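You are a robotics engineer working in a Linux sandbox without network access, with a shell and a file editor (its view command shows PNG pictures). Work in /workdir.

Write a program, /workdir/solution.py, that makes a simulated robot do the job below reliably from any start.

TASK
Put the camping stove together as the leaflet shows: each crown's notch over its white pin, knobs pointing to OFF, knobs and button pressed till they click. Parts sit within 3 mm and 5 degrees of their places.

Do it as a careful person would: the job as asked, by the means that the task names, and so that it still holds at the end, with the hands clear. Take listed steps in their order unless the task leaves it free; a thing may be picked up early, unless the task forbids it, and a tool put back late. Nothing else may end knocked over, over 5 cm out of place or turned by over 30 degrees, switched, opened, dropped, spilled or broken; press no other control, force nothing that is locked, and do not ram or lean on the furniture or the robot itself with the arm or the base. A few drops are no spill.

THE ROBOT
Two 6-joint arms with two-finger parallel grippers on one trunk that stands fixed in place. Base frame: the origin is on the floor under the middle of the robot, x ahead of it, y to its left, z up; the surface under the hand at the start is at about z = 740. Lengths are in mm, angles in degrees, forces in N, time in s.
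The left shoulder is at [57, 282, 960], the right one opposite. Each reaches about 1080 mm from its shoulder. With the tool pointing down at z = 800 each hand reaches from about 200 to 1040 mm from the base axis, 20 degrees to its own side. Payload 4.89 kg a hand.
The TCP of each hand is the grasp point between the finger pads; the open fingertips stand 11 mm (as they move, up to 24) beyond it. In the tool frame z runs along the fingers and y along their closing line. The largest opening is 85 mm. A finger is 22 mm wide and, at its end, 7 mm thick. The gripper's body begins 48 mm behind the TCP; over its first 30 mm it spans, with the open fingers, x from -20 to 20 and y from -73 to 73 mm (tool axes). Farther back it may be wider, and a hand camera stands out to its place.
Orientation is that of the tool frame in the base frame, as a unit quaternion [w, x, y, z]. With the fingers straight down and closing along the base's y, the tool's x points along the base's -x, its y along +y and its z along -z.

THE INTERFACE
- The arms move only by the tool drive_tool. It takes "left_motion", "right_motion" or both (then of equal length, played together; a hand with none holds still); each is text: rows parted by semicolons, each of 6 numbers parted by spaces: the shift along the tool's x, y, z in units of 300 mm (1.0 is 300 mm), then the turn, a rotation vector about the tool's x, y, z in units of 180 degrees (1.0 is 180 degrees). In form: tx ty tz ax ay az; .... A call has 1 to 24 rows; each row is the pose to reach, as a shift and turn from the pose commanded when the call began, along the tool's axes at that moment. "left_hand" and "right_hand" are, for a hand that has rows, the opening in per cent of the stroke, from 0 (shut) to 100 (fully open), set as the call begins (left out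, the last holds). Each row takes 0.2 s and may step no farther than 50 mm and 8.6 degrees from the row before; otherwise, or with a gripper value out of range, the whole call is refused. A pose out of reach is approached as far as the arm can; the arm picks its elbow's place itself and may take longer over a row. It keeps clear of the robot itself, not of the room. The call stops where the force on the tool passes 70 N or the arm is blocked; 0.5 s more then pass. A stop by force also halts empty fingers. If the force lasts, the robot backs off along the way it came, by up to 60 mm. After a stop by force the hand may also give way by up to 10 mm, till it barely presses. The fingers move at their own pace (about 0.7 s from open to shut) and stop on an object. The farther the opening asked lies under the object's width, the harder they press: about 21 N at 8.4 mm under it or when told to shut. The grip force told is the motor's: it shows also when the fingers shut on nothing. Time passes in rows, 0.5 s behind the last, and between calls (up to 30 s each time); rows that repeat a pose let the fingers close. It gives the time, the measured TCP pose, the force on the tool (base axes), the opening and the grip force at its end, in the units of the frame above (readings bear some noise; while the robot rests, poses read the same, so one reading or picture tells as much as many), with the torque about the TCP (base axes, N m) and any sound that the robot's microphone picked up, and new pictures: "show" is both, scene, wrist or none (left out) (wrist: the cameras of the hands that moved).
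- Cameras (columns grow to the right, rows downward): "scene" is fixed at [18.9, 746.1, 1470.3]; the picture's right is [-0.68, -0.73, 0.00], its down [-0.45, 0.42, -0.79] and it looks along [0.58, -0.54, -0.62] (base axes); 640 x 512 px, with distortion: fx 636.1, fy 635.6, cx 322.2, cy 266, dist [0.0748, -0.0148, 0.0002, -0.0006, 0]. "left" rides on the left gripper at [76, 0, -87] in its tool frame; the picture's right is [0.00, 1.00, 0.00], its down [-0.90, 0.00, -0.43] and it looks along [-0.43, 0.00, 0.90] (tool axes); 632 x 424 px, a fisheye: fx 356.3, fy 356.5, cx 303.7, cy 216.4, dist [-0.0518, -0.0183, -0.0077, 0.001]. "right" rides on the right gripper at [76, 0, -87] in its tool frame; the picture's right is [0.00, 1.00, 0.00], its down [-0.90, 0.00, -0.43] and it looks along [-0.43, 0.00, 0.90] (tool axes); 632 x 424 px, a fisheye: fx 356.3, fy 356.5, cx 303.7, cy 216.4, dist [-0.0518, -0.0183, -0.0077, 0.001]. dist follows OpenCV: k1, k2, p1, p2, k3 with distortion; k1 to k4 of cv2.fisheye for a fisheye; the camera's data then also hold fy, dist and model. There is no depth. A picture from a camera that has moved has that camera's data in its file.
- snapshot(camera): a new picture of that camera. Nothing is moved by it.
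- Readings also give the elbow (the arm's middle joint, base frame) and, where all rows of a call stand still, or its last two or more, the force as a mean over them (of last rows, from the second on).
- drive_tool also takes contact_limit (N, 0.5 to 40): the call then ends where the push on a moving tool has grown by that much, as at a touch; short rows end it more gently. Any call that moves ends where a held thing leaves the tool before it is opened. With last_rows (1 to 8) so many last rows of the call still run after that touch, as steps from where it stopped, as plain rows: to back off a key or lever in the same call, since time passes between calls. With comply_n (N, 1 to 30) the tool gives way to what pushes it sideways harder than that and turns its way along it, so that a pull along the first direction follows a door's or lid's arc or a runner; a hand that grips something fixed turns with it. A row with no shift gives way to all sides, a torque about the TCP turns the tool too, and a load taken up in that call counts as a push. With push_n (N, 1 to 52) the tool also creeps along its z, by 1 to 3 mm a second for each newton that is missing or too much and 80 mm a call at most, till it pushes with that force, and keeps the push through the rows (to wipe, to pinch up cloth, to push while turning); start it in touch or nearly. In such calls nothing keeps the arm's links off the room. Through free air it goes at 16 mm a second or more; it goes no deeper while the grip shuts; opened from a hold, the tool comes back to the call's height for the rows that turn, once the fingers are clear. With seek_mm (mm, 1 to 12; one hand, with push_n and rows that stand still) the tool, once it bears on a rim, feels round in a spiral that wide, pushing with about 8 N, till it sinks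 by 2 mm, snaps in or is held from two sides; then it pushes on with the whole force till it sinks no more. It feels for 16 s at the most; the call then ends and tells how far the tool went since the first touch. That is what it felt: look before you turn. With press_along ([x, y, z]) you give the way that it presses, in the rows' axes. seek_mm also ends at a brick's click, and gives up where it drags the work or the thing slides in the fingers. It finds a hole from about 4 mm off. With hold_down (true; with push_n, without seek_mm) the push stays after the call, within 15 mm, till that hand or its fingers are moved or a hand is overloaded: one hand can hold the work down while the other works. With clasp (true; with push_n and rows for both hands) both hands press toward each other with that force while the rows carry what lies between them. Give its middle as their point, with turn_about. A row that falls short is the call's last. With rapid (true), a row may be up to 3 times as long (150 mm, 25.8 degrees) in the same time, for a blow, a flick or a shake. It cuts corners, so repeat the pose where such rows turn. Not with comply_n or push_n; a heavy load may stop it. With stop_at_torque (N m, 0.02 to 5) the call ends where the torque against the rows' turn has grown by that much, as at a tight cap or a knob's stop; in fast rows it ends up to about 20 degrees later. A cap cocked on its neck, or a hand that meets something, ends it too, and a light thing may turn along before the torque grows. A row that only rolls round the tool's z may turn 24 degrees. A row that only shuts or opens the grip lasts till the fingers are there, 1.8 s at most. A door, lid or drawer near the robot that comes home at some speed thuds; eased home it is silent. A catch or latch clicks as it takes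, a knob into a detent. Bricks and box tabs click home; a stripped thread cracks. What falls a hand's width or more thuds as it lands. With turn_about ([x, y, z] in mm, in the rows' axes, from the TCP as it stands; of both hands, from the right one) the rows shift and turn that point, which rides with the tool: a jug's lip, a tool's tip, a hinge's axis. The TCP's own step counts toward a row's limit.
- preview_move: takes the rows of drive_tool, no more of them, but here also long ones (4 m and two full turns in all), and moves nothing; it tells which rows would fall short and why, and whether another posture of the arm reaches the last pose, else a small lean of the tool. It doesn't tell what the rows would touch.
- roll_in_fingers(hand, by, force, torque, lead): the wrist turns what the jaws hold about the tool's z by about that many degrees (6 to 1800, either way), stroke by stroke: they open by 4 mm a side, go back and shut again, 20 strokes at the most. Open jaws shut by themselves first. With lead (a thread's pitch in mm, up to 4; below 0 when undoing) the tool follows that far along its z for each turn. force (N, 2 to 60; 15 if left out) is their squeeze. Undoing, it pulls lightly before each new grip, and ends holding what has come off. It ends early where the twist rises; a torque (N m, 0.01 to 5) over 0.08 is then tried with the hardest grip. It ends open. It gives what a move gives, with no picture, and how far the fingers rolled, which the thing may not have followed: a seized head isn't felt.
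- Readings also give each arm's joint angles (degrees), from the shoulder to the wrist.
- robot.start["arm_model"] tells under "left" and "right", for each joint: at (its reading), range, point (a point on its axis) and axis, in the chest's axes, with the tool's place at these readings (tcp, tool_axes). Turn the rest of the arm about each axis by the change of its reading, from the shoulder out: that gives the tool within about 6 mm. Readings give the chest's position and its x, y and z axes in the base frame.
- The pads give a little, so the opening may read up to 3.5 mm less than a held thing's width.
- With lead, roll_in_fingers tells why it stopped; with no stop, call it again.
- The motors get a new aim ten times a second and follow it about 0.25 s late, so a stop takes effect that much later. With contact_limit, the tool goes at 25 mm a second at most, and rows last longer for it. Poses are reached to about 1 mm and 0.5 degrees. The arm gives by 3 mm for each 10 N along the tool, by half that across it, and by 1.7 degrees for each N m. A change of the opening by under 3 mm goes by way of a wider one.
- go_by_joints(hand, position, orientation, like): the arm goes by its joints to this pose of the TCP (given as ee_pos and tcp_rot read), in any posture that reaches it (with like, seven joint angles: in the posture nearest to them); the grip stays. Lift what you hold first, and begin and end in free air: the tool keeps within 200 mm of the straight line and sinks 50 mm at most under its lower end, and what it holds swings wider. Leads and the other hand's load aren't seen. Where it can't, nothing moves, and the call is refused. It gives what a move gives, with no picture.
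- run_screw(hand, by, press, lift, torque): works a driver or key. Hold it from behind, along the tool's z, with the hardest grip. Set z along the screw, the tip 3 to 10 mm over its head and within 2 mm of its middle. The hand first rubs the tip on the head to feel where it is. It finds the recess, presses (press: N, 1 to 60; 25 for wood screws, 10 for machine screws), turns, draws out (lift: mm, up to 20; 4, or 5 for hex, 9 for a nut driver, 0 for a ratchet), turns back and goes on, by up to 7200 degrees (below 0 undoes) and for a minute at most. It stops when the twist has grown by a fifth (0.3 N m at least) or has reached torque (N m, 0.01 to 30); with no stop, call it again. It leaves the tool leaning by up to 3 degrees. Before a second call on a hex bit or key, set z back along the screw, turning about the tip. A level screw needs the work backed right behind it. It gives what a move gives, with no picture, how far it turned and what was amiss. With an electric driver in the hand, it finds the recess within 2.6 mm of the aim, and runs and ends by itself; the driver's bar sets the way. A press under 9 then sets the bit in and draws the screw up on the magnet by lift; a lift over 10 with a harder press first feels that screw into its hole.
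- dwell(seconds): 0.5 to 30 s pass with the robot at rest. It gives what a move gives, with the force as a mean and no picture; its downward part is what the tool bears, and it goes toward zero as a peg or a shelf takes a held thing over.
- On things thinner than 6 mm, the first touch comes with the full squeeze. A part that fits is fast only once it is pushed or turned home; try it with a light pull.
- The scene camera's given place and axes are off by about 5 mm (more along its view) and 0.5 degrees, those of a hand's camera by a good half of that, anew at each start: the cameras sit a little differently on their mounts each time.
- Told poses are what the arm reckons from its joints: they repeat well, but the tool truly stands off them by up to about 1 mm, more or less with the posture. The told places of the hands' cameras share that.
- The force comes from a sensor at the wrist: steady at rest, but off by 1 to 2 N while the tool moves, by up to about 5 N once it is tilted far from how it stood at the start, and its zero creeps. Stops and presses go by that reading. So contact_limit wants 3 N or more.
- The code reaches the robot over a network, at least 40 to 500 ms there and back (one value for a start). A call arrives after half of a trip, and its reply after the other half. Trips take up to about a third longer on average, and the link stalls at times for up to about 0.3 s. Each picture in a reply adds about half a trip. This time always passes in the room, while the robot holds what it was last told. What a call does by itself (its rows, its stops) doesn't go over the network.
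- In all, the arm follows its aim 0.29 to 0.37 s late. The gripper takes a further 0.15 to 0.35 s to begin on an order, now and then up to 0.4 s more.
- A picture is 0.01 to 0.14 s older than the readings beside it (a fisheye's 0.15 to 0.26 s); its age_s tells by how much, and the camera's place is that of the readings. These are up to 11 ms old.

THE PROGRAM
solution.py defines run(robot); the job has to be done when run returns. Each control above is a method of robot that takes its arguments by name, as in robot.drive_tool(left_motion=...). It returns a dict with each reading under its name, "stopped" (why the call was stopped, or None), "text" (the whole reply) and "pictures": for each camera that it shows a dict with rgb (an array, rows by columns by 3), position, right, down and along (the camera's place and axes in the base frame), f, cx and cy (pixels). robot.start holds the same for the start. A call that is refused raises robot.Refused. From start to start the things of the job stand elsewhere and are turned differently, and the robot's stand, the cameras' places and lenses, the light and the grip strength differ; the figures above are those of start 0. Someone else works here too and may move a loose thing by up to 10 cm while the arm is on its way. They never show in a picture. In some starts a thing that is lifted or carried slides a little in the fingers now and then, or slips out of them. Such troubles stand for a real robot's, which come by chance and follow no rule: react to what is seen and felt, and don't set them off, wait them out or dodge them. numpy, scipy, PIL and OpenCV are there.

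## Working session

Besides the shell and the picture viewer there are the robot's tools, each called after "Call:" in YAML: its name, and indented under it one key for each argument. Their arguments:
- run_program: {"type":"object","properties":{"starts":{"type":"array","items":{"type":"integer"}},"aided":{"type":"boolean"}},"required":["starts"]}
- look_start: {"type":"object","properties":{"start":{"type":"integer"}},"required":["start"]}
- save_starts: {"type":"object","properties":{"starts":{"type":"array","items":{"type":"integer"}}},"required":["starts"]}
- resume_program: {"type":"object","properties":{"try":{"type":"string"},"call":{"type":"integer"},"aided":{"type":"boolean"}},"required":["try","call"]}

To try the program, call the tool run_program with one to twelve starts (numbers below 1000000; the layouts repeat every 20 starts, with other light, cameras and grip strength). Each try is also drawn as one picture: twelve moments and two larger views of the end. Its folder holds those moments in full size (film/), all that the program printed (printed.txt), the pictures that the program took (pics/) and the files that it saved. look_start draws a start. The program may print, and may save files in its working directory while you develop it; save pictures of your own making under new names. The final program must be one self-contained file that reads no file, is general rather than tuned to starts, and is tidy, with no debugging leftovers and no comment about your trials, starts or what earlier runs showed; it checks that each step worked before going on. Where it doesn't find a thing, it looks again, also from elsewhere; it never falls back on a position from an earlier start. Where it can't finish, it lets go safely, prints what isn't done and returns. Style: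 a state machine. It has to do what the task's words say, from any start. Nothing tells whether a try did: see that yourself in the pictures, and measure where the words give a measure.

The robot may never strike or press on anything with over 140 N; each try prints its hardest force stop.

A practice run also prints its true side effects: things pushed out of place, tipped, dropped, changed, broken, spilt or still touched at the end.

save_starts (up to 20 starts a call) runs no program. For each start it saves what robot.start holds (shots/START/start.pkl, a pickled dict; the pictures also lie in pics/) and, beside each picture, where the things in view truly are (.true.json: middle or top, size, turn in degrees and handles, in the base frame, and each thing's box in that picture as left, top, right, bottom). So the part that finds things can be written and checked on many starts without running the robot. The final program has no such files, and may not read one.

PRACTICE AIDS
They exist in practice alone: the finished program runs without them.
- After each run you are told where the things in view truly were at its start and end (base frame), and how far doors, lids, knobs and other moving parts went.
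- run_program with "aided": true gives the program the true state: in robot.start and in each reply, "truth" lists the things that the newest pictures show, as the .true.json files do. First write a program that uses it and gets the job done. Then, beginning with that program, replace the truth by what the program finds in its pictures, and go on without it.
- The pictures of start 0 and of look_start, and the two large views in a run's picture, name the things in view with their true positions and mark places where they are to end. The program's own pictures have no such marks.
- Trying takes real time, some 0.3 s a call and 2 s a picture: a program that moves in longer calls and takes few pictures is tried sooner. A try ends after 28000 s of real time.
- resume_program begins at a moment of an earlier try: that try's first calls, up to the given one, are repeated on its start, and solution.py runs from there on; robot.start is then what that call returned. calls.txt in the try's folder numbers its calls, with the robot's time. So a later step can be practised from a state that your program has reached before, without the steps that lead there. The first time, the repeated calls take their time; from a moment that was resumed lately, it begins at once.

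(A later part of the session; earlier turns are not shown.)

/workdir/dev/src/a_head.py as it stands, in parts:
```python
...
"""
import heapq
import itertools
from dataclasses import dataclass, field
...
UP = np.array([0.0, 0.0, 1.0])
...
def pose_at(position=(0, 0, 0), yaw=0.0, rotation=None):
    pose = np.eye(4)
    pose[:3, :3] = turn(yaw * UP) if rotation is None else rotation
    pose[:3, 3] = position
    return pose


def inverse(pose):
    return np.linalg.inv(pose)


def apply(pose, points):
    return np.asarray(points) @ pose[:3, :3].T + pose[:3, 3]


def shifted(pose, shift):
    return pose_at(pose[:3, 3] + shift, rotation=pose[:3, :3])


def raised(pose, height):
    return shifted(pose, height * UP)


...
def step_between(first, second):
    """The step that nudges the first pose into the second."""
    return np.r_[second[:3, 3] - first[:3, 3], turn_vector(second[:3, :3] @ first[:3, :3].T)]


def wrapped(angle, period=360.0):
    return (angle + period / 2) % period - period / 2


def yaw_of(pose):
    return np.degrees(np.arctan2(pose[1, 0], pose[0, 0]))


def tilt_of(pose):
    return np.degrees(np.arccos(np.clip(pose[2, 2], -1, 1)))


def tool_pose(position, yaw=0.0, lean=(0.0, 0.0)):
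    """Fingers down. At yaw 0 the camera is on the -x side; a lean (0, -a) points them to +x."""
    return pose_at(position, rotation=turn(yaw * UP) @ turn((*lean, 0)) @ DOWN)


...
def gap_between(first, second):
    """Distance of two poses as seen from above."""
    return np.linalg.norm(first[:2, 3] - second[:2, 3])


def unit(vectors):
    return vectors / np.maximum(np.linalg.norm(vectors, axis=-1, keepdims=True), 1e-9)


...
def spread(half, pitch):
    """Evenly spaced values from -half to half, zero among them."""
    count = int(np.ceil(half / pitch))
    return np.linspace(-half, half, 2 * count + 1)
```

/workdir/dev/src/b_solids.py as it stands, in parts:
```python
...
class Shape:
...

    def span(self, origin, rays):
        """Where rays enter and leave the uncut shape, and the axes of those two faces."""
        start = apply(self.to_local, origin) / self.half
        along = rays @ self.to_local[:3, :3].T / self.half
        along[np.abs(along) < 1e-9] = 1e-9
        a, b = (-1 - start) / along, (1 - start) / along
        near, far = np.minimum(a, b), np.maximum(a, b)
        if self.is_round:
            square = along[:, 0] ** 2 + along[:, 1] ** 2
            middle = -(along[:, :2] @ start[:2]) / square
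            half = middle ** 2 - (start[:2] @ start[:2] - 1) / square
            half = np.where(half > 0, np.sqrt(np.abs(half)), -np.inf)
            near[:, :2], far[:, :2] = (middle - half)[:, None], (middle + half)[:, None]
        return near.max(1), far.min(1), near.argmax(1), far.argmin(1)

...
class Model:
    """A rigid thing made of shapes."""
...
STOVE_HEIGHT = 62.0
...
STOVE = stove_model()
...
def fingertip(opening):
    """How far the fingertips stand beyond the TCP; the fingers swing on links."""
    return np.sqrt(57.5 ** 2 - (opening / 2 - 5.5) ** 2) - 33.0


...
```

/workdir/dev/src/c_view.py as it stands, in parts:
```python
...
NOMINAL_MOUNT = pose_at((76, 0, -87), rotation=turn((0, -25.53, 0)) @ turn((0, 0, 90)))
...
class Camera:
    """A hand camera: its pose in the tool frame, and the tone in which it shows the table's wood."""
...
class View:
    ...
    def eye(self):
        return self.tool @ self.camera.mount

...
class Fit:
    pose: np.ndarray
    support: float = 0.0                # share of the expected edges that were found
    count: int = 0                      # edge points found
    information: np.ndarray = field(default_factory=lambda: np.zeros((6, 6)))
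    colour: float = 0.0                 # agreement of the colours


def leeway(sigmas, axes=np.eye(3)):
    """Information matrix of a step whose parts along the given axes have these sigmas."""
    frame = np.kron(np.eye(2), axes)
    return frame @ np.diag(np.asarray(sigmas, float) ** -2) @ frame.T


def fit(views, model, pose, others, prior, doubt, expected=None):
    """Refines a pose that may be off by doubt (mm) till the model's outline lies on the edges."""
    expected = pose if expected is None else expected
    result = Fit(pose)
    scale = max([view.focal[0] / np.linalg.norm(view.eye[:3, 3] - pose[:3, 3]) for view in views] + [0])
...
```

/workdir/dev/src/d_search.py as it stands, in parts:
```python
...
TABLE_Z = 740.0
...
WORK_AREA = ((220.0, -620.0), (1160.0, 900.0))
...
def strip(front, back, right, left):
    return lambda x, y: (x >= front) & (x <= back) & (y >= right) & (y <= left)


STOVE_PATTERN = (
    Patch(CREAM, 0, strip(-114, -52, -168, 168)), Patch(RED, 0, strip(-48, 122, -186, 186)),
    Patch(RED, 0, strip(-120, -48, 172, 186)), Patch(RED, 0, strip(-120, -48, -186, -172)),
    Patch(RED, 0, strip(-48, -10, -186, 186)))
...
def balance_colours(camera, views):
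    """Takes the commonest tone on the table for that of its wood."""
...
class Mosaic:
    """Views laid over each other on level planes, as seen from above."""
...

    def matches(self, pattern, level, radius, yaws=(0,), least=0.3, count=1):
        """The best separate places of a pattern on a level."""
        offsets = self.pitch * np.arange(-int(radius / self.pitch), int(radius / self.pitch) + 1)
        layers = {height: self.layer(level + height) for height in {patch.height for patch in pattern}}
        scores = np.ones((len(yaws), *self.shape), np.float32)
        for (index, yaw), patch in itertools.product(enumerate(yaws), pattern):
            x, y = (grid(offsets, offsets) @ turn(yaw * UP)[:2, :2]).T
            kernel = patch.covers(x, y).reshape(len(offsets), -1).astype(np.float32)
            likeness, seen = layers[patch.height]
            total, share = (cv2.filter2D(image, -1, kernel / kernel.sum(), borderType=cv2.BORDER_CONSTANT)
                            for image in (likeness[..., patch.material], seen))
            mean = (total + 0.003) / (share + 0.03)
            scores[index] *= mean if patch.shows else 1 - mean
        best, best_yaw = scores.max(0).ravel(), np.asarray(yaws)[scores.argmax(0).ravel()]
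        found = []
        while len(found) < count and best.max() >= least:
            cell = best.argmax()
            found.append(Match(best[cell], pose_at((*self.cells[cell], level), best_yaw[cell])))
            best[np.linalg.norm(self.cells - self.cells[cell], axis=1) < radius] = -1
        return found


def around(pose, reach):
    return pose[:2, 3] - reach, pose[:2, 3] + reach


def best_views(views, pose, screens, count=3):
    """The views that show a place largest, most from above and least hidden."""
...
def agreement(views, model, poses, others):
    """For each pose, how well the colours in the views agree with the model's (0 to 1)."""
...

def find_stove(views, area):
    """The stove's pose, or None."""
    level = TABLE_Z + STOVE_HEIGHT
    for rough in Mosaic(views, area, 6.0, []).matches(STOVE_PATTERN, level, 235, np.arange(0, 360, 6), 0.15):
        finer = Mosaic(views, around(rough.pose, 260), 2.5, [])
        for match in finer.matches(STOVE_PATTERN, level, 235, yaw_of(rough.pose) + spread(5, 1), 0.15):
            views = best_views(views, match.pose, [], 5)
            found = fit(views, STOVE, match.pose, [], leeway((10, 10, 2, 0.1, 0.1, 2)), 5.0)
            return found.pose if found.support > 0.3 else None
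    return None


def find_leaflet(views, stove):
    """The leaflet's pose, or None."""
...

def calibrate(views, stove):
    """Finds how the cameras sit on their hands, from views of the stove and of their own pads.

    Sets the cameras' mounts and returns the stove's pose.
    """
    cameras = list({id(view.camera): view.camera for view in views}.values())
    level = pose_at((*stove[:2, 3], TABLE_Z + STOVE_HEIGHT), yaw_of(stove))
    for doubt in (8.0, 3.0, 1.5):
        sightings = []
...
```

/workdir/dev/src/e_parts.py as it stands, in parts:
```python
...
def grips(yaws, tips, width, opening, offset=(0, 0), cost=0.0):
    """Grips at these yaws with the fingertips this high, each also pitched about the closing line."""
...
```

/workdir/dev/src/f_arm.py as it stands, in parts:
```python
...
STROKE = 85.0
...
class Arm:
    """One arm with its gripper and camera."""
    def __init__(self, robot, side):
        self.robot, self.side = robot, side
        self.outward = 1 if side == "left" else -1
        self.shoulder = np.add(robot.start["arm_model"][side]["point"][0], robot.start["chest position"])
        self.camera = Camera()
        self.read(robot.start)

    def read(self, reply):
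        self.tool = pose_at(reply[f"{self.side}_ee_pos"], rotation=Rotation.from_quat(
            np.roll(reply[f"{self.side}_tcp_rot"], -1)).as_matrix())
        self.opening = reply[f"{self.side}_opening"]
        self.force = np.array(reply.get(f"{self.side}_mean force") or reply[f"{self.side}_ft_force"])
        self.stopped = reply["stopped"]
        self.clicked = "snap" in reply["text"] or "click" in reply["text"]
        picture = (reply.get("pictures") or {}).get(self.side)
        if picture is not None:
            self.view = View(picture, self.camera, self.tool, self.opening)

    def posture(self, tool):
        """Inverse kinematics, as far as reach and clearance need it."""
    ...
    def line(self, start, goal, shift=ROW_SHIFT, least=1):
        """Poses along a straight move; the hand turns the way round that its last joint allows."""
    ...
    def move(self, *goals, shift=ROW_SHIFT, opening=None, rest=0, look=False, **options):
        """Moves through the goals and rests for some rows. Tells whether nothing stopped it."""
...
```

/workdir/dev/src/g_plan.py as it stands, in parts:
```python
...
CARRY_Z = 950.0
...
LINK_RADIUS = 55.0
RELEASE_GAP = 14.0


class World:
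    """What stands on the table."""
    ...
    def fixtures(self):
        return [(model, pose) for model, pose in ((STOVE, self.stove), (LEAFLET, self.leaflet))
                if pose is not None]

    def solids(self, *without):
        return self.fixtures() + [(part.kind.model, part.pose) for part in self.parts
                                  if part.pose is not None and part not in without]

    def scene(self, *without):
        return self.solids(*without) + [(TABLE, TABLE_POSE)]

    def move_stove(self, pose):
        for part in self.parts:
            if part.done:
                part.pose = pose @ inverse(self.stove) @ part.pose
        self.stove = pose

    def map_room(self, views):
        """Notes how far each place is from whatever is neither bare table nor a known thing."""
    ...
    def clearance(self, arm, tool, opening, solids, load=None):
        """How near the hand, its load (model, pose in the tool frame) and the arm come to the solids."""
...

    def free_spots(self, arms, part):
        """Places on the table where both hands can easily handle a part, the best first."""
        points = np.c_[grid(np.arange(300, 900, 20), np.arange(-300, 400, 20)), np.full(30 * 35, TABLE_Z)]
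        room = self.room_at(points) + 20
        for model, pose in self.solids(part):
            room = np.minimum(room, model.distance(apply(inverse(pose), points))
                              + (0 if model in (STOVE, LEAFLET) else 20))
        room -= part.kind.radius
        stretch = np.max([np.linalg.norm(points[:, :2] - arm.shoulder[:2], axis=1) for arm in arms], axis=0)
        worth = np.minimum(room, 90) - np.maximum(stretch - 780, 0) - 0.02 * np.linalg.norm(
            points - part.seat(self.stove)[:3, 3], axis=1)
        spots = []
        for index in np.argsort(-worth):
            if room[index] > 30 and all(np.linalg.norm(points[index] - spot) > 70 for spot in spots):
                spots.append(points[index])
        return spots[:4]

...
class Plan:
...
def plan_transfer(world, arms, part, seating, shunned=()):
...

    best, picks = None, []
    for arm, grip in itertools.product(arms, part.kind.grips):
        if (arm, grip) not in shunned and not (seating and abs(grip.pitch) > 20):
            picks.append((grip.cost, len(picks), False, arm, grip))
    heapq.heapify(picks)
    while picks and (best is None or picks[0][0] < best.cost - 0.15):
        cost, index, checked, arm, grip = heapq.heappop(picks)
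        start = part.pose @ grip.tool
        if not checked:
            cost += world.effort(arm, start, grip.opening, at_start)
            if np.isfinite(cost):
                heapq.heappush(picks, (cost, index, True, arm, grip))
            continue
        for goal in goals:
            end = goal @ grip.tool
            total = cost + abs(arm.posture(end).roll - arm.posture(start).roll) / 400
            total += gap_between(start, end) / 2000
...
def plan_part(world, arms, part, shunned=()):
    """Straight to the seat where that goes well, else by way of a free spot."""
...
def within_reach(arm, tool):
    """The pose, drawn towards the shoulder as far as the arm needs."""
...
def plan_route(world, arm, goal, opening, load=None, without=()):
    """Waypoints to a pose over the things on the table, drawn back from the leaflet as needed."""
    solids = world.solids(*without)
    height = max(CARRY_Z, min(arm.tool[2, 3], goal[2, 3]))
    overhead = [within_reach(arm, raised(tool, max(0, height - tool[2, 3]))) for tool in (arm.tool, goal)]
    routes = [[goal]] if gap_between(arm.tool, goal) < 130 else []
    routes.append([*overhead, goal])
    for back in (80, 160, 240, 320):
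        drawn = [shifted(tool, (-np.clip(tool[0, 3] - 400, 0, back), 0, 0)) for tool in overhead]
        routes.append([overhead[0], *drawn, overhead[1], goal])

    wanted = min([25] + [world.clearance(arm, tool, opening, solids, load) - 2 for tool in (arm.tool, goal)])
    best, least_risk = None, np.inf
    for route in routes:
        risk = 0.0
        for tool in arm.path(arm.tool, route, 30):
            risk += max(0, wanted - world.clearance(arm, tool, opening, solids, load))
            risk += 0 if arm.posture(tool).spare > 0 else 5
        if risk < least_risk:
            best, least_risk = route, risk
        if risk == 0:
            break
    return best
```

```bash
cd /workdir && python3 - <<'EOF'
def sub(p,a,b,n=1):
    s=open(p).read(); assert s.count(a)>=1,(p,a); open(p,'w').write(s.replace(a,b) if n==0 else s.replace(a,b,n))
sub('dev/src/a_head.py','import heapq\n','import copy\nimport heapq\n')
sub('dev/src/a_head.py','''def tool_pose(position''','''def levelled(pose):
    return pose_at(pose[:3, 3], yaw_of(pose))


def tool_pose(position''')
sub('dev/src/b_solids.py','''    def span(self, origin, rays):''','''    def placed(self, pose):
        """A copy of the shape, moved by a pose."""
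        shape = copy.copy(self)
        shape.pose, shape.to_local = pose @ self.pose, inverse(pose @ self.pose)
        shape.cuts = tuple(cut.placed(pose) for cut in self.cuts)
        return shape

    def span(self, origin, rays):''')
sub('dev/src/c_view.py','''    colour: float = 0.0                 # agreement of the colours


def leeway(sigmas, axes=np.eye(3)):
    """Information matrix of a step whose parts along the given axes have these sigmas."""
    frame = np.kron(np.eye(2), axes)
    return frame @ np.diag(np.asarray(sigmas, float) ** -2) @ frame.T
''','''    colour: float = 0.0                 # agreement of the colours

    @property
    def quality(self):
        return self.support * self.colour * min(1, self.count / 150)


def leeway(sigmas, axes=np.eye(3), pivot=(0, 0, 0)):
    """Information matrix of a step with these sigmas along the axes, and about the axes at a pivot."""
    frame = np.kron(np.eye(2), axes.T)
    frame[:3, 3:] = axes.T @ np.cross(np.eye(3), pivot).T * np.radians(1)
    return frame.T @ np.diag(np.asarray(sigmas, float) ** -2) @ frame
''')
sub('dev/src/d_search.py','''    def matches(self, pattern, level, radius, yaws=(0,), least=0.3, count=1):
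        """The best separate places of a pattern on a level."""''','''    def matches(self, pattern, level, radius, yaws=(0,), least=0.3, count=1, allowed=True):
        """The best separate places of a pattern on a level, among the allowed cells."""''')
sub('dev/src/d_search.py','''scores.max(0).ravel(), np.asarray''','''scores.max(0).ravel() * allowed, np.asarray''')
sub('dev/src/d_search.py','''def find_stove(views, area):
    """The stove's pose, or None."""
    level = TABLE_Z + STOVE_HEIGHT
    for rough in Mosaic(views, area, 6.0, []).matches(STOVE_PATTERN, level, 235, np.arange(0, 360, 6), 0.15):
        finer = Mosaic(views, around(rough.pose, 260), 2.5, [])
        for match in finer.matches(STOVE_PATTERN, level, 235, yaw_of(rough.pose) + spread(5, 1), 0.15):
            views = best_views(views, match.pose, [], 5)
            found = fit(views, STOVE, match.pose, [], leeway((10, 10, 2, 0.1, 0.1, 2)), 5.0)
            return found.pose if found.support > 0.3 else None
    return None
''','''def find_stove(views, model=STOVE, screens=()):
    """The stove's pose, or None."""
    level, screens = TABLE_Z + STOVE_HEIGHT, list(screens)
    mosaic = Mosaic(views, WORK_AREA, 6.0, screens)
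    for rough in mosaic.matches(STOVE_PATTERN, level, 235, np.arange(0, 360, 6), 0.1):
        finer = Mosaic(views, around(rough.pose, 260), 2.5, screens)
        for match in finer.matches(STOVE_PATTERN, level, 235, yaw_of(rough.pose) + spread(5, 1), 0.1):
            views = best_views(views, match.pose, screens, 5)
            found = fit(views, model, match.pose, screens, leeway((10, 10, 1, 0.1, 0.1, 2)), 5.0)
            return found.pose if found.support > 0.3 else None
    return None
''')
sub('dev/src/d_search.py','''def calibrate(views, stove):''','''def find_hold(view, kind, grip, hold, others):
    """Fits a part that the hand holds about at this pose in the tool frame, or that slid from there."""
    tool, pose = view.tool, view.tool @ hold
    pads = (tool @ pose_at(fingertip(grip.width) * UP))[:3, 3]
    sigmas = np.array([3, 1, 2, 1.5, 5, 3 if kind.period else 0.3])
    best = fit([view], kind.model, pose, others, leeway(sigmas, tool[:3, :3], pads - pose[:3, 3]), 3.0)
    best.colour = agreement([view], kind.model, [best.pose], others)[0] if best.count else 0.0
    return best


def calibrate(views, stove):''')
sub('dev/src/f_arm.py','''        self.clicked = "snap" in reply["text"] or "click" in reply["text"]
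''','''        heard = " ".join(line for line in reply["text"].splitlines() if line.startswith("heard"))
        self.clicks += "snap" in heard or "click" in heard
''')
sub('dev/src/f_arm.py','''        self.camera = Camera()
''','''        self.camera, self.view, self.clicks = Camera(), None, 0
''')
sub('dev/src/g_plan.py','''    def move_stove(self, pose):''','''    def loose(self, *without):
        """The scene less the stove and what is in place on it."""
        done = [part for part in self.parts if part.done]
        return [solid for solid in self.scene(*done, *without) if solid[0] is not STOVE]

    def assembly(self):
        """The model of the stove with the parts that are in place."""
        added = [shape.placed(inverse(self.stove) @ part.pose)
                 for part in self.parts if part.done for shape in part.kind.model.shapes]
        return Model(*STOVE.shapes, *added, pitch=2.0)

    def find(self, views, parts, area=WORK_AREA):
        """Looks for parts on the table and on the stove; those not found are left without a pose."""
        for part in parts:
            part.pose = None
        mosaic = Mosaic(views, area, 2.5, self.fixtures())
        covered = [np.all(np.abs(apply(inverse(pose), np.c_[mosaic.cells, mosaic.cells[:, 0]])
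                                 - model.middle)[:, :2] < (model.high - model.middle)[:2], axis=1)
                   for model, pose in self.fixtures()]
        levels = ((TABLE_Z, ~np.any(covered, axis=0), 8), (self.stove[2, 3], covered[0], 3))
        sightings = []
        for kind, (level, allowed, count) in itertools.product({part.kind for part in parts}, levels):
            for match in mosaic.matches(kind.pattern, level, kind.radius + 10, count=count, allowed=allowed):
                sightings.append((kind, examine(views, kind, match.pose, self.scene())))
        for kind, found in sorted(sightings, key=lambda sighting: -sighting[1].quality):
            taken = any(gap_between(part.pose, found.pose) < 20 for part in self.parts
                        if part.pose is not None and not (part.done and part.kind is not kind))
            missing = [part for part in parts if part.kind is kind and part.pose is None]
            if missing and not taken and found.quality > CONVINCING:
                missing[0].pose = found.pose

    def pair_twins(self):
        """Of two like parts, gives each to the nearer place."""
        for a, b in itertools.combinations([part for part in self.parts if not part.done], 2):
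            if a.kind is b.kind and b.pose is not None and (a.pose is None or (
                    (a.pose - b.pose)[:2, 3] @ (a.seat(self.stove) - b.seat(self.stove))[:2, 3] < 0)):
                a.pose, b.pose = b.pose, a.pose

    def move_stove(self, pose):''')
sub('dev/src/g_plan.py','''RELEASE_GAP = 14.0
''','''RELEASE_GAP = 14.0
CONVINCING = 0.34           # least quality of a fit that counts as a sighting
''')
sub('dev/src/g_plan.py','''    def free_spots(self, arms, part):''','''    def vantage(self, arm, tool):
        """The pose, drawn towards the shoulder till the arm reaches it and is clear of everything."""
        inward = unit((arm.shoulder - tool[:3, 3]) * (1, 1, 0))
        for pull in range(0, 400, 10):
            drawn = shifted(tool, pull * inward)
            if arm.posture(drawn).spare > 10 and self.clearance(arm, drawn, STROKE, self.solids()) > 30:
                return drawn
        return within_reach(arm, raised(tool, 100))

    def free_spots(self, arms, part):''')
sub('dev/src/g_plan.py','''        start = part.pose @ grip.tool
''','''        start = levelled(part.pose) @ grip.tool
''')
sub('dev/src/g_plan.py','''    solids = world.solids(*without)
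    height = max(CARRY_Z, min(arm.tool[2, 3], goal[2, 3]))
    overhead = [within_reach(arm, raised(tool, max(0, height - tool[2, 3]))) for tool in (arm.tool, goal)]
    routes = [[goal]] if gap_between(arm.tool, goal) < 130 else []
    routes.append([*overhead, goal])
''','''    solids = world.solids(*without)
    routes = [[goal]] if gap_between(arm.tool, goal) < 130 else []
    lowest, highest = sorted((arm.tool[2, 3], goal[2, 3]))
    for height in [highest, highest + 25] * bool(load) + [max(CARRY_Z, lowest)]:
        overhead = [within_reach(arm, raised(tool, max(0, height - tool[2, 3]))) for tool in (arm.tool, goal)]
        routes.append([*overhead, goal])
''')
EOF
cat > dev/src/h_job.py <<'EOF'
# --------------------------------------------------------------------------
# The job
# --------------------------------------------------------------------------

LOOKOUTS = ((420, 130), (720, 130), (720, 450), (420, 450))     # x, and y towards the arm's own side
LOOKOUT_Z = 1080.0
LOOKOUT_YAWS = (0, 70, -70)
PARKING = (400, 540)
ENTRY = 26.0                # height over its seat at which a part is lined up
TOUCH = 5.0
PRESS_FORCE = 14.0
STIFFNESS = 2.4             # of the arm, in N per mm
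MOST_TRIES = 8


class State(Enum):
    SURVEY = auto()
    CALIBRATE = auto()
    CHOOSE = auto()
    SEARCH = auto()
    APPROACH = auto()
    GRASP = auto()
    CARRY = auto()
    ALIGN = auto()
    SEAT = auto()
    PRESS = auto()
    SET_DOWN = auto()
    RELEASE = auto()
    CHECK = auto()
    REVIEW = auto()
    FINISH = auto()
    END = auto()


class Job:
    """The state machine: each state is the method of its name, and returns the next state."""

    def __init__(self, robot):
        self.robot, self.world = robot, World()
        self.arms = [Arm(robot, "left"), Arm(robot, "right")]
        self.views = [arm.view for arm in self.arms]
        self.rounds = 0
        self.part = self.plan = None
        self.hold = None            # the held part's pose in the tool frame
        self.goal = None            # where it is being put
        self.shunned = set()        # (arm, grip) pairs that failed on this part
        self.misses = 0             # times that the held part didn't go in
        self.clicked = set()

    def run(self):
        state = State.SURVEY
        while state is not State.END:
            try:
                state = getattr(self, state.name.lower())()
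            except self.robot.Refused as refusal:
                print(f"A move was refused: {refusal}")
                state = State.END if state is State.FINISH else State.FINISH
        undone = [part.name for part in self.world.parts if not part.done]
        print(f"Not done: {', '.join(undone)}." if undone else "The stove is put together.")

    # -- Moving and looking ------------------------------------------------

    @property
    def arm(self):
        return self.plan.arm

    def park(self, arm):
        place = tool_pose((PARKING[0], arm.outward * PARKING[1], LOOKOUT_Z))
        if gap_between(arm.tool, place) > 20:
            arm.move(*plan_route(self.world, arm, place, round(arm.opening)), rest=1)

    def travel(self, arm, goal, opening=STROKE):
        """Takes an empty hand to a pose, the other one out of its way, and takes a picture."""
        self.park(self.arms[arm is self.arms[0]])
        route = plan_route(self.world, arm, goal, opening)
        return arm.move(*route, opening=opening, rest=3, look=True)

    def look_round(self):
        """Pictures of the whole table, each round from other sides than the last."""
        yaw, views = LOOKOUT_YAWS[self.rounds % len(LOOKOUT_YAWS)], []
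        self.rounds += 1
        for arm, (x, y) in itertools.product(self.arms, LOOKOUTS):
            lookout = tool_pose((x, arm.outward * y, LOOKOUT_Z), arm.outward * yaw)
            if self.travel(arm, self.world.vantage(arm, lookout)):
                views.append(arm.view)
        return views

    def look_over(self, arm, point, height, rolls):
        """Pictures from over a point, with the hand turned by each of the rolls."""
        views = []
        for roll in rolls:
            lookout = tool_pose((*point[:2], height))
            lookout = tool_pose(lookout[:3, 3], arm.posture(lookout).heading + roll)
            if self.travel(arm, self.world.vantage(arm, lookout)):
                views.append(arm.view)
        return views

    def nearest_arm(self, pose):
        return min(self.arms, key=lambda arm: np.linalg.norm(arm.shoulder - pose[:3, 3]))

    def held(self):
        return [] if self.hold is None else [(self.part.kind.model, self.arm.tool @ self.hold)]

    def holding(self):
        width = self.plan.grip.width
        return self.arm.opening > max(width / 2, width - 8)

    def stove_in(self, view, others=()):
        """The stove's pose as this view shows it; None if it isn't where it was."""
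        others = [*others, *self.world.loose(self.part)]
        found = fit([view], self.world.assembly(), self.world.stove, others,
                    leeway((1.5, 1.5, 0.7, 0.1, 0.1, 0.3)), 3.0)
        return found.pose if found.support > 0.3 and found.count > 30 else None

    def refind_stove(self, arm):
        """Looks for the stove from above, also with a part in the hand. Tells whether it was found."""
        for roll in (0, 60, -60):
            lookout = tool_pose((*self.world.stove[:2, 3], LOOKOUT_Z))
            lookout = self.world.vantage(arm, tool_pose(lookout[:3, 3], arm.posture(lookout).heading + roll))
            if arm.move(*plan_route(self.world, arm, lookout, round(arm.opening)), rest=3, look=True):
                stove = find_stove([arm.view], self.world.assembly(), self.held())
                if stove is not None:
                    self.world.move_stove(stove)
                    return True
        return False

    def lose_part(self):
        """Notes that the part fell from the hand."""
        self.part.pose, self.hold = self.arm.tool @ self.hold, None
        self.arm.move(raised(self.arm.tool, 30), rest=3)
        return State.SEARCH

    def ease_off(self):
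        """Takes the push off the tool."""
        push = self.arm.force[2] - self.free_force[2]
        self.arm.move(raised(self.arm.tool, max(0, push - 1) / STIFFNESS), rest=1)

    def height_left(self):
        return (self.arm.tool @ self.hold)[2, 3] - self.goal[2, 3]

    # -- States ------------------------------------------------------------

    def survey(self):
        """Finds the stove, and the leaflet that stands near it."""
        self.views += self.look_round()
        if self.rounds == 1:
            for arm in self.arms:
                balance_colours(arm.camera, [view for view in self.views if view.camera is arm.camera])
        self.world.stove = find_stove(self.views)
        if self.world.stove is not None:
            self.world.leaflet = find_leaflet(self.views, self.world.stove)
        if self.world.leaflet is None and self.rounds < len(LOOKOUT_YAWS):
            return State.SURVEY
        return State.FINISH if self.world.stove is None else State.CALIBRATE

    def calibrate(self):
        """Calibrates the cameras on the stove, then finds the parts."""
        middle = apply(self.world.stove, (-30, 0, 0))
        for arm in reversed(self.arms):
            self.views += self.look_over(arm, middle, CARRY_Z, (-90, 0, 90))
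        self.world.stove = calibrate(self.views, self.world.stove)
        self.world.find(self.views, self.world.parts)
        self.world.pair_twins()
        self.world.map_room(self.views)
        return State.CHOOSE

    def choose(self):
        """Takes up the leaflet's next step, and plans how to hold and where to take its part."""
        part = next((part for part in self.world.parts if not part.done), None)
        if part is None:
            return State.REVIEW
        if part is not self.part:
            self.part, self.shunned = part, set()
        part.tries += 1
        if part.tries > MOST_TRIES:
            return State.FINISH
        if part.pose is None:
            return State.SEARCH
        self.plan = plan_part(self.world, self.arms, part, self.shunned)
        return State.SEARCH if self.plan is None else State.APPROACH

    def search(self):
        """Looks for the part near where it was last seen, then all over the table."""
        part, last_seen = self.part, self.part.pose
        if last_seen is not None:
            views = self.look_over(self.nearest_arm(last_seen), last_seen[:3, 3], LOOKOUT_Z - 60, (-45, 45))
            self.world.find(views, [part], around(last_seen, 320))
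        for _ in LOOKOUT_YAWS:
            if part.pose is None:
                self.world.find(self.look_round(), [other for other in self.world.parts if not other.done])
                self.world.pair_twins()
        self.shunned.clear()
        return State.FINISH if part.pose is None else State.CHOOSE

    def approach(self):
        """Brings the hand over the part, and makes sure of where the part is."""
        part, grip = self.part, self.plan.grip
        above = raised(levelled(part.pose) @ grip.tool, APPROACH)
        if not self.travel(self.arm, above, grip.opening) or gap_between(self.arm.tool, above) > 5:
            self.shunned.add((self.arm, grip))
            return State.CHOOSE
        found = examine([self.arm.view], part.kind, part.pose, self.world.scene(part))
        if found.quality < CONVINCING:
            return State.SEARCH
        turned = wrapped(yaw_of(found.pose) - yaw_of(part.pose), part.kind.period or 360)
        moved = gap_between(found.pose, part.pose)
        part.pose = found.pose @ pose_at(yaw=yaw_of(part.pose) + turned - yaw_of(found.pose))
        return State.GRASP if moved < 8 and abs(turned) < 15 else State.CHOOSE

    def grasp(self):
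        """Comes down gently, shuts the fingers and checks the width between them."""
        arm, part, grip = self.arm, self.part, self.plan.grip
        at_grip = levelled(part.pose) @ grip.tool
        arm.move(raised(at_grip, APPROACH - 15))
        arm.move(at_grip, shift=4, rest=2, contact_limit=TOUCH)
        if arm.tool[2, 3] < at_grip[2, 3] + 3:
            arm.move(opening=0, rest=4)
            if abs(arm.opening - grip.width) < 2.5:
                self.hold, self.misses = inverse(grip.tool), 0
                return State.CARRY
            arm.move(opening=grip.opening, rest=4)
        arm.move(raised(at_grip, APPROACH))
        return State.SEARCH

    def carry(self):
        """Lifts the part and takes it over its goal."""
        arm, plan = self.arm, self.plan
        self.goal = self.world.stove @ plan.goal if plan.seating else plan.goal
        above = raised(self.goal @ inverse(self.hold), APPROACH)
        if arm.tool[2, 3] < (self.part.pose @ plan.grip.tool)[2, 3] + 10:
            arm.move(raised(arm.tool, APPROACH), shift=15)
        if self.holding() and not arm.stopped:
            load = (self.part.kind.model, self.hold)
            route = plan_route(self.world, arm, above, plan.grip.width, load, [self.part])
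            arm.move(*route, shift=30, rest=3, look=plan.seating)
        if arm.stopped:
            arm.move(rest=4, look=True)
        if not self.holding():
            return self.lose_part()
        if gap_between(arm.tool, above) > 5:
            self.misses += 1
            return State.CARRY if self.misses < 3 else State.FINISH
        return State.ALIGN if plan.seating else State.SET_DOWN

    def align(self):
        """Lines the part up over its seat, by how one picture shows both."""
        arm, part, grip = self.arm, self.part, self.plan.grip
        for _ in range(5):
            found = find_hold(arm.view, part.kind, grip, self.hold, self.world.scene(part))
            if found.quality < CONVINCING:
                return self.put_back()
            self.hold = inverse(arm.tool) @ found.pose
            slid = step_between(np.eye(4), self.hold @ grip.tool)
            if np.linalg.norm(slid[:3]) > 9 or np.linalg.norm(slid[3:]) > 12:
                return self.put_back()
            stove = self.stove_in(arm.view, self.held())
            if stove is None:
                self.misses += 1
                return State.CARRY if self.misses < 4 and self.refind_stove(arm) else self.put_back()
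            self.goal = stove @ self.plan.goal
            if not part.kind.period and self.height_left() < ENTRY + 5:
                self.goal = self.goal @ pose_at(yaw=yaw_of(found.pose) - yaw_of(self.goal))
            step = step_between(found.pose, raised(self.goal, ENTRY))
            if np.linalg.norm(step[:2]) < 1.5 and abs(step[2]) < 5 and np.linalg.norm(step[3:]) < 2.5:
                break
            arm.move(raised(self.goal @ inverse(self.hold), ENTRY), shift=12, rest=3, look=True)
            if not self.holding() or arm.stopped:
                arm.move(rest=4, look=True)
                if not self.holding():
                    return self.lose_part()
        return State.SEAT

    def put_back(self):
        """Changes the plan so that the part goes back to where it lay, to be gripped anew."""
        self.plan = Plan(self.arm, self.plan.grip, levelled(self.part.pose), False, 0.0)
        self.misses = 0
        return State.CARRY

    def seat(self):
        """Lowers the part till it bears, and feels for the seat if it stands on a rim."""
        arm, seated = self.arm, self.goal @ inverse(self.hold)
        arm.move(raised(seated, ENTRY - 3), rest=2)
        self.free_force, arm.clicks = arm.force, 0
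        arm.move(raised(seated, -4), shift=2, contact_limit=TOUCH)
        arm.move(rest=2)
        if not self.holding():
            return self.lose_part()
        if self.part.kind.clicks:
            return State.PRESS
        return State.RELEASE if self.height_left() < 2.5 else self.try_again()

    def try_again(self):
        self.misses += 1
        if self.misses > 3:
            return State.RELEASE
        self.arm.move(raised(self.goal @ inverse(self.hold), ENTRY + 10), shift=8, rest=3, look=True)
        return State.ALIGN

    def press(self):
        """Presses a knob or the button home, till it has clicked."""
        arm = self.arm
        for _ in range(12):
            push = arm.force[2] - self.free_force[2]
            if push > PRESS_FORCE or (arm.clicks and push > TOUCH):
                break
            arm.move(raised(arm.tool, -2), shift=1, rest=3)
        if arm.clicks:
            self.clicked.add(self.part)
            return State.RELEASE
        self.ease_off()
        return self.try_again()

    def set_down(self):
        """Puts the part on the table."""
        self.free_force = self.arm.force
        self.arm.move(raised(self.goal @ inverse(self.hold), -8), shift=3, contact_limit=TOUCH)
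        self.arm.move(rest=2)
        return State.RELEASE

    def release(self):
        """Lets go, and rises clear of the part."""
        self.ease_off()
        self.part.pose, self.hold = self.arm.tool @ self.hold, None
        self.arm.move(opening=round(self.plan.grip.width + RELEASE_GAP), rest=4)
        self.arm.move(raised(self.arm.tool, APPROACH), shift=15, rest=3, look=True)
        return State.CHECK

    def check(self):
        """Looks at how the part has come to rest."""
        part, view = self.part, self.arm.view
        pose = self.goal if self.plan.seating else pose_at((*part.pose[:2, 3], self.goal[2, 3]), yaw_of(part.pose))
        found = self.inspect([view], part, pose)
        if found.quality < CONVINCING:
            return State.SEARCH
        stove = self.stove_in(view, [(part.kind.model, found.pose)]) if self.plan.seating else None
        part.pose = found.pose if stove is None else self.world.stove @ inverse(stove) @ found.pose
        part.done = self.in_place(part)
        return State.CHOOSE

    def inspect(self, views, part, pose):
        """Fits a part that should rest at this pose."""
        others = self.world.scene(part)
        prior = leeway((3, 3, 2, 3, 3, 5 if part.kind.period else 0.01))
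        found = fit(views, part.kind.model, pose, others, prior, 3.0)
        found.colour = agreement(views, part.kind.model, [found.pose], others)[0] if found.count else 0.0
        return found

    def in_place(self, part):
        off = inverse(part.seat(self.world.stove)) @ part.pose
        return (np.hypot(*off[:2, 3]) < 2.6 and abs(off[2, 3]) < 2.6 and tilt_of(off) < 4.5
                and (not part.kind.period or abs(wrapped(yaw_of(off), part.kind.period)) < 4)
                and (not part.kind.clicks or part in self.clicked))

    def review(self):
        """A last look at the whole stove."""
        return State.FINISH

    def finish(self):
        """Puts down what is still held, and takes the hands away."""
        if self.hold is not None:
            self.arm.move(raised(self.arm.tool, TABLE_Z - self.arm.tool[2, 3]), shift=5, contact_limit=TOUCH)
            self.arm.move(opening=round(self.plan.grip.width + RELEASE_GAP), rest=4)
            self.arm.move(raised(self.arm.tool, APPROACH), shift=15)
            self.hold = None
        for arm in self.arms:
            self.park(arm)
        return State.END


def run(robot):
    Job(robot).run()
EOF
cat > dev/z_harness.py <<'EOF'


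# ---- development harness ----
import pickle, time, traceback
_LOG=open('log.txt','w'); _SHOTS=[]; _CTX={'state':'','truth':{}, 'n':0,'job':None}
np.set_printoptions(precision=1,suppress=True,linewidth=220)
def log(*a): print(*a,file=_LOG,flush=True)
_NAMES={'drip dish':'drip dish','pan support':'pan support','large burner crown':'large crown','small burner crown':'small crown','large burner cover':'large cover','small burner cover':'small cover','stove knob':'knob','igniter button':'igniter button','camping stove':'stove'}
def _tr(name,pose,period=360):
    ts=[t for t in _CTX['last'] if _NAMES.get(t['name'])==name]
    if not ts or pose is None: return '-'
    t=min(ts,key=lambda t:np.linalg.norm(np.array(t['centre'][:2])-pose[:2,3]))
    if name=='stove': q=pose_at((*t['centre'][:2],802),t['yaw']+90)@pose_at((-10,0,0))
    else: q=pose_at((*t['centre'][:2],t['foot_top_z'][0]),t['yaw']+90)
    return 'err%s yaw %.1f tilt %.1f/%s'%(pose[:3,3]-q[:3,3],wrapped(yaw_of(pose)-yaw_of(q),period) if period else 0,tilt_of(pose),t['tilt'])
def _f(f): return 'sup %.2f col %.2f n %d'%(f.support,f.colour,f.count)
class _Spy:
    def __init__(s,r): s.r=r; s.start=r.start; s.Refused=r.Refused; _CTX['last']=r.start.get('truth') or []; s.keep(r.start)
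    def keep(s,rep):
        for side,p in (rep.get('pictures') or {}).items():
            if side=='scene': continue
            j=_CTX['job']
            _SHOTS.append(dict(call=_CTX['n'],side=side,state=_CTX['state'],tcp=np.array(rep[side+'_ee_pos']),quat=np.array(rep[side+'_tcp_rot']),opening=rep[side+'_opening'],truth=rep.get('truth'),
                **{k:p[k] for k in('f','fy','cx','cy','dist')}))
            _CTX['last']=rep.get('truth') or []
    def drive_tool(s,**k):
        rep=s.r.drive_tool(**k); _CTX['n']+=1; s.keep(rep)
        side='left' if 'left_motion' in k else 'right'
        extra=[l[:110] for l in rep['text'].split('\n') if not l.startswith(('left','right','chest','clock'))]
        log('   #%d t%.0f'%(_CTX['n'],rep['clock']),side[0],'rows',k[side+'_motion'].count(';')+1,{a:b for a,b in k.items() if 'motion' not in a} or '',np.array(rep[side+'_ee_pos']),'F',np.array(rep.get(side+'_mean force') or rep[side+'_ft_force']),'op',rep[side+'_opening'],extra or '')
        return rep
_examine,_find_hold,_calibrate=examine,find_hold,calibrate
def examine(views,kind,pose,others):
    f=_examine(views,kind,pose,others)
    if _CTX['state']!='calibrate' or f.quality>.2: log('      examine',kind.name,f.pose[:3,3],_f(f),_tr(kind.name,f.pose,kind.period) if len(views)==1 else '')
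    return f
def find_hold(view,kind,grip,hold,others):
    f=_find_hold(view,kind,grip,hold,others); log('      hold',_f(f),'slid',step_between(np.eye(4),inverse(view.tool)@f.pose@grip.tool),_tr(kind.name,f.pose,kind.period)); return f
def calibrate(views,stove):
    s=_calibrate(views,stove); log('      stove',s[:3,3],'%.2f'%yaw_of(s),_tr('stove',s),*[np.round(step_between(NOMINAL_MOUNT,a.camera.mount)*[1,1,1,10,10,10],1) for a in _CTX['job'].arms]); return s
_fit=fit
def fit(views,model,pose,others,prior,doubt,expected=None):
    f=_fit(views,model,pose,others,prior,doubt,expected); _CTX['fit']=f; return f
class _Job(Job):
    def stove_in(s,view,others=()):
        r=Job.stove_in(s,view,others); f=_CTX['fit']; log('      stove_in',_f(f),step_between(s.world.stove,f.pose),_tr('stove',f.pose)); return r
    def inspect(s,views,part,pose):
        f=Job.inspect(s,views,part,pose); log('      inspect',part.name,_f(f),step_between(pose,f.pose),_tr(part.kind.name,f.pose,part.kind.period)); return f
_STATES=[]
def _wrap(name):
    m=getattr(Job,name)
    def w(s):
        _CTX['state']=name; t=time.process_time()
        log(name.upper(),s.part.name if s.part else '')
        _STATES.append((_CTX['n'],name,copy.deepcopy(dict(stove=s.world.stove,leaflet=s.world.leaflet,parts=[(p.pose,p.done) for p in s.world.parts],part=s.part and s.part.name,hold=s.hold,goal=s.goal,
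            cams=[(a.camera.mount,a.camera.wood) for a in s.arms],plan=s.plan and (s.plan.arm.side,s.part.kind.grips.index(s.plan.grip) if s.plan.grip in s.part.kind.grips else None,s.plan.goal,s.plan.seating)))))
        r=m(s)
        if name=='choose' and r is State.APPROACH: log('      plan',s.plan.arm.side,'pitch',s.plan.grip.pitch,'w',s.plan.grip.width,'seating',s.plan.seating,'cost %.1f'%s.plan.cost,s.part.pose[:3,3])
        if name=='seat' and s.hold is not None: log('      left %.1f'%s.height_left())
        if time.process_time()-t>3: log('      cpu %.0f'%(time.process_time()-t))
        _CTX.setdefault('seq',[]).append(name)
        return r
    setattr(_Job,name,w)
for _s in State:
    if _s is not State.END: _wrap(_s.name.lower())
def run(robot):
    j=_Job(_Spy(robot)); _CTX['job']=j
    try: j.run()
    except Exception: log(traceback.format_exc()); print(traceback.format_exc()[-400:])
    finally: pickle.dump((_SHOTS,_STATES),open('meta.pkl','wb'))
    q=_CTX['seq']; print('calls',_CTX['n'],{k:q.count(k) for k in('search','approach','grasp','align','set_down')})
EOF
cat > dev/build.sh <<'EOF'
#!/bin/bash
# build.sh [dev]
cd /workdir
python3 - "$@" <<'PY'
import glob,sys
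s='\n\n\n'.join(open(f).read().strip('\n') for f in sorted(glob.glob('dev/src/[a-y]_*.py')))+'\n'
if 'dev' in sys.argv[1:]: s+=open('dev/z_harness.py').read()
open('solution.py','w').write(s); compile(s,'solution.py','exec'); print(s.count('\n'),'lines')
PY
EOF
chmod +x dev/build.sh; dev/build.sh dev
```

```text
1677 lines
```

Call:
run_program:
  starts: [3,20]
  aided: true

```text
start 3: the program ran to its end; ended at 603 s after 196 calls; force stops 0; side effects: none; picture: runs/009_start3/film.png
truly, at the start (base frame, mm): camping stove middle [595.0, -20.0, 782.0], turned -90.0 degrees; drip dish middle [806.0, 409.0, 748.0], turned 86.0 degrees; pan support middle [605.0, 421.0, 765.0], turned -178.0 degrees; large burner crown middle [403.0, 181.0, 750.0], turned -56.0 degrees; large burner cover middle [629.0, -260.0, 747.0], turned 88.0 degrees; drip dish middle [879.0, -421.0, 748.0], turned 75.0 degrees; pan support middle [611.0, -427.0, 765.0], turned 146.0 degrees; small burner crown middle [371.0, -151.0, 750.0], turned 115.0 degrees; small burner cover middle [498.0, 257.0, 747.0], turned 90.0 degrees; stove knob middle [704.0, 213.0, 753.0], turned -116.0 degrees; stove knob middle [888.0, -255.0, 753.0], turned 108.0 degrees; igniter button middle [833.0, -211.0, 749.0], turned 117.0 degrees; stove leaflet middle [860.0, 72.0, 873.0], turned -90.0 degrees
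truly, at the end (base frame, mm): camping stove middle [595.0, -20.0, 782.0], turned -90.0 degrees; drip dish middle [621.0, 74.0, 810.0], turned 54.0 degrees; pan support middle [622.0, 74.0, 827.0], turned 89.0 degrees; large burner crown middle [621.0, 74.0, 817.0], turned -89.0 degrees; large burner cover middle [621.0, 73.0, 829.0], turned 73.0 degrees; drip dish middle [620.0, -115.0, 810.0], turned 105.0 degrees; pan support middle [621.0, -115.0, 827.0], turned 179.0 degrees; small burner crown middle [619.0, -116.0, 817.0], turned -88.0 degrees; small burner cover middle [618.0, -116.0, 829.0], turned 60.0 degrees; stove knob middle [703.0, 213.0, 753.0], turned -118.0 degrees; stove knob middle [888.0, -255.0, 753.0], turned 108.0 degrees; igniter button middle [833.0, -211.0, 749.0], turned 117.0 degrees; sprouting dome middle [518.0, 560.0, 758.0], turned 90.0 degrees; sprouting dome middle [518.0, 635.0, 758.0], turned 90.0 degrees; sprouting dome middle [593.0, 560.0, 758.0], turned 90.0 degrees; sprouting dome middle [593.0, 635.0, 758.0], turned 90.0 degrees
Not done: left knob, right knob, igniter button.
calls 196 {'search': 8, 'approach': 17, 'grasp': 13, 'align': 11, 'set_down': 0}

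start 20: the program ran to its end; ended at 337 s after 121 calls; force stops 0; side effects: none; picture: runs/009_start20/film.png
truly, at the start (base frame, mm): camping stove middle [739.0, 20.0, 782.0], turned -88.0 degrees; drip dish middle [857.0, 503.0, 748.0], turned 2.0 degrees; pan support middle [616.0, 473.0, 765.0], turned -140.0 degrees; large burner crown middle [530.0, 286.0, 750.0], turned -164.0 degrees; large burner cover middle [654.0, -258.0, 747.0], turned 127.0 degrees; drip dish middle [780.0, -361.0, 748.0], turned 73.0 degrees; pan support middle [488.0, -258.0, 765.0], turned -152.0 degrees; small burner crown middle [496.0, 96.0, 750.0], turned -16.0 degrees; small burner cover middle [911.0, 371.0, 747.0], turned -160.0 degrees; stove knob middle [712.0, 263.0, 753.0], turned -35.0 degrees; stove knob middle [498.0, 16.0, 753.0], turned -109.0 degrees; igniter button middle [841.0, -211.0, 749.0], turned 127.0 degrees; sprouting dome middle [618.0, 610.0, 758.0], turned 90.0 degrees; sprouting dome middle [693.0, 610.0, 758.0], turned 90.0 degrees; sprouting dome middle [618.0, 685.0, 758.0], turned 90.0 degrees
truly, at the end (base frame, mm): camping stove middle [739.0, 20.0, 782.0], turned -88.0 degrees; drip dish middle [763.0, 116.0, 810.0], turned -27.0 degrees; pan support middle [616.0, 473.0, 765.0], turned -140.0 degrees; large burner crown middle [530.0, 286.0, 750.0], turned -164.0 degrees; large burner cover middle [654.0, -258.0, 747.0], turned 127.0 degrees; drip dish middle [780.0, -361.0, 748.0], turned 73.0 degrees; pan support middle [488.0, -258.0, 765.0], turned -152.0 degrees; small burner crown middle [496.0, 96.0, 750.0], turned -16.0 degrees; small burner cover middle [911.0, 371.0, 747.0], turned -160.0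 degrees; stove knob middle [712.0, 263.0, 753.0], turned -35.0 degrees; stove knob middle [498.0, 16.0, 753.0], turned -109.0 degrees; igniter button middle [841.0, -211.0, 749.0], turned 127.0 degrees; sprouting dome middle [618.0, 610.0, 758.0], turned 90.0 degrees; sprouting dome middle [618.0, 685.0, 758.0], turned 90.0 degrees; sprouting dome middle [693.0, 610.0, 758.0], turned 90.0 degrees
Not done: left drip dish, right drip dish, large crown, small crown, large cover, small cover, left pan support, right pan support, left knob, right knob, igniter button.
calls 121 {'search': 0, 'approach': 8, 'grasp': 8, 'align': 8, 'set_down': 1}
```

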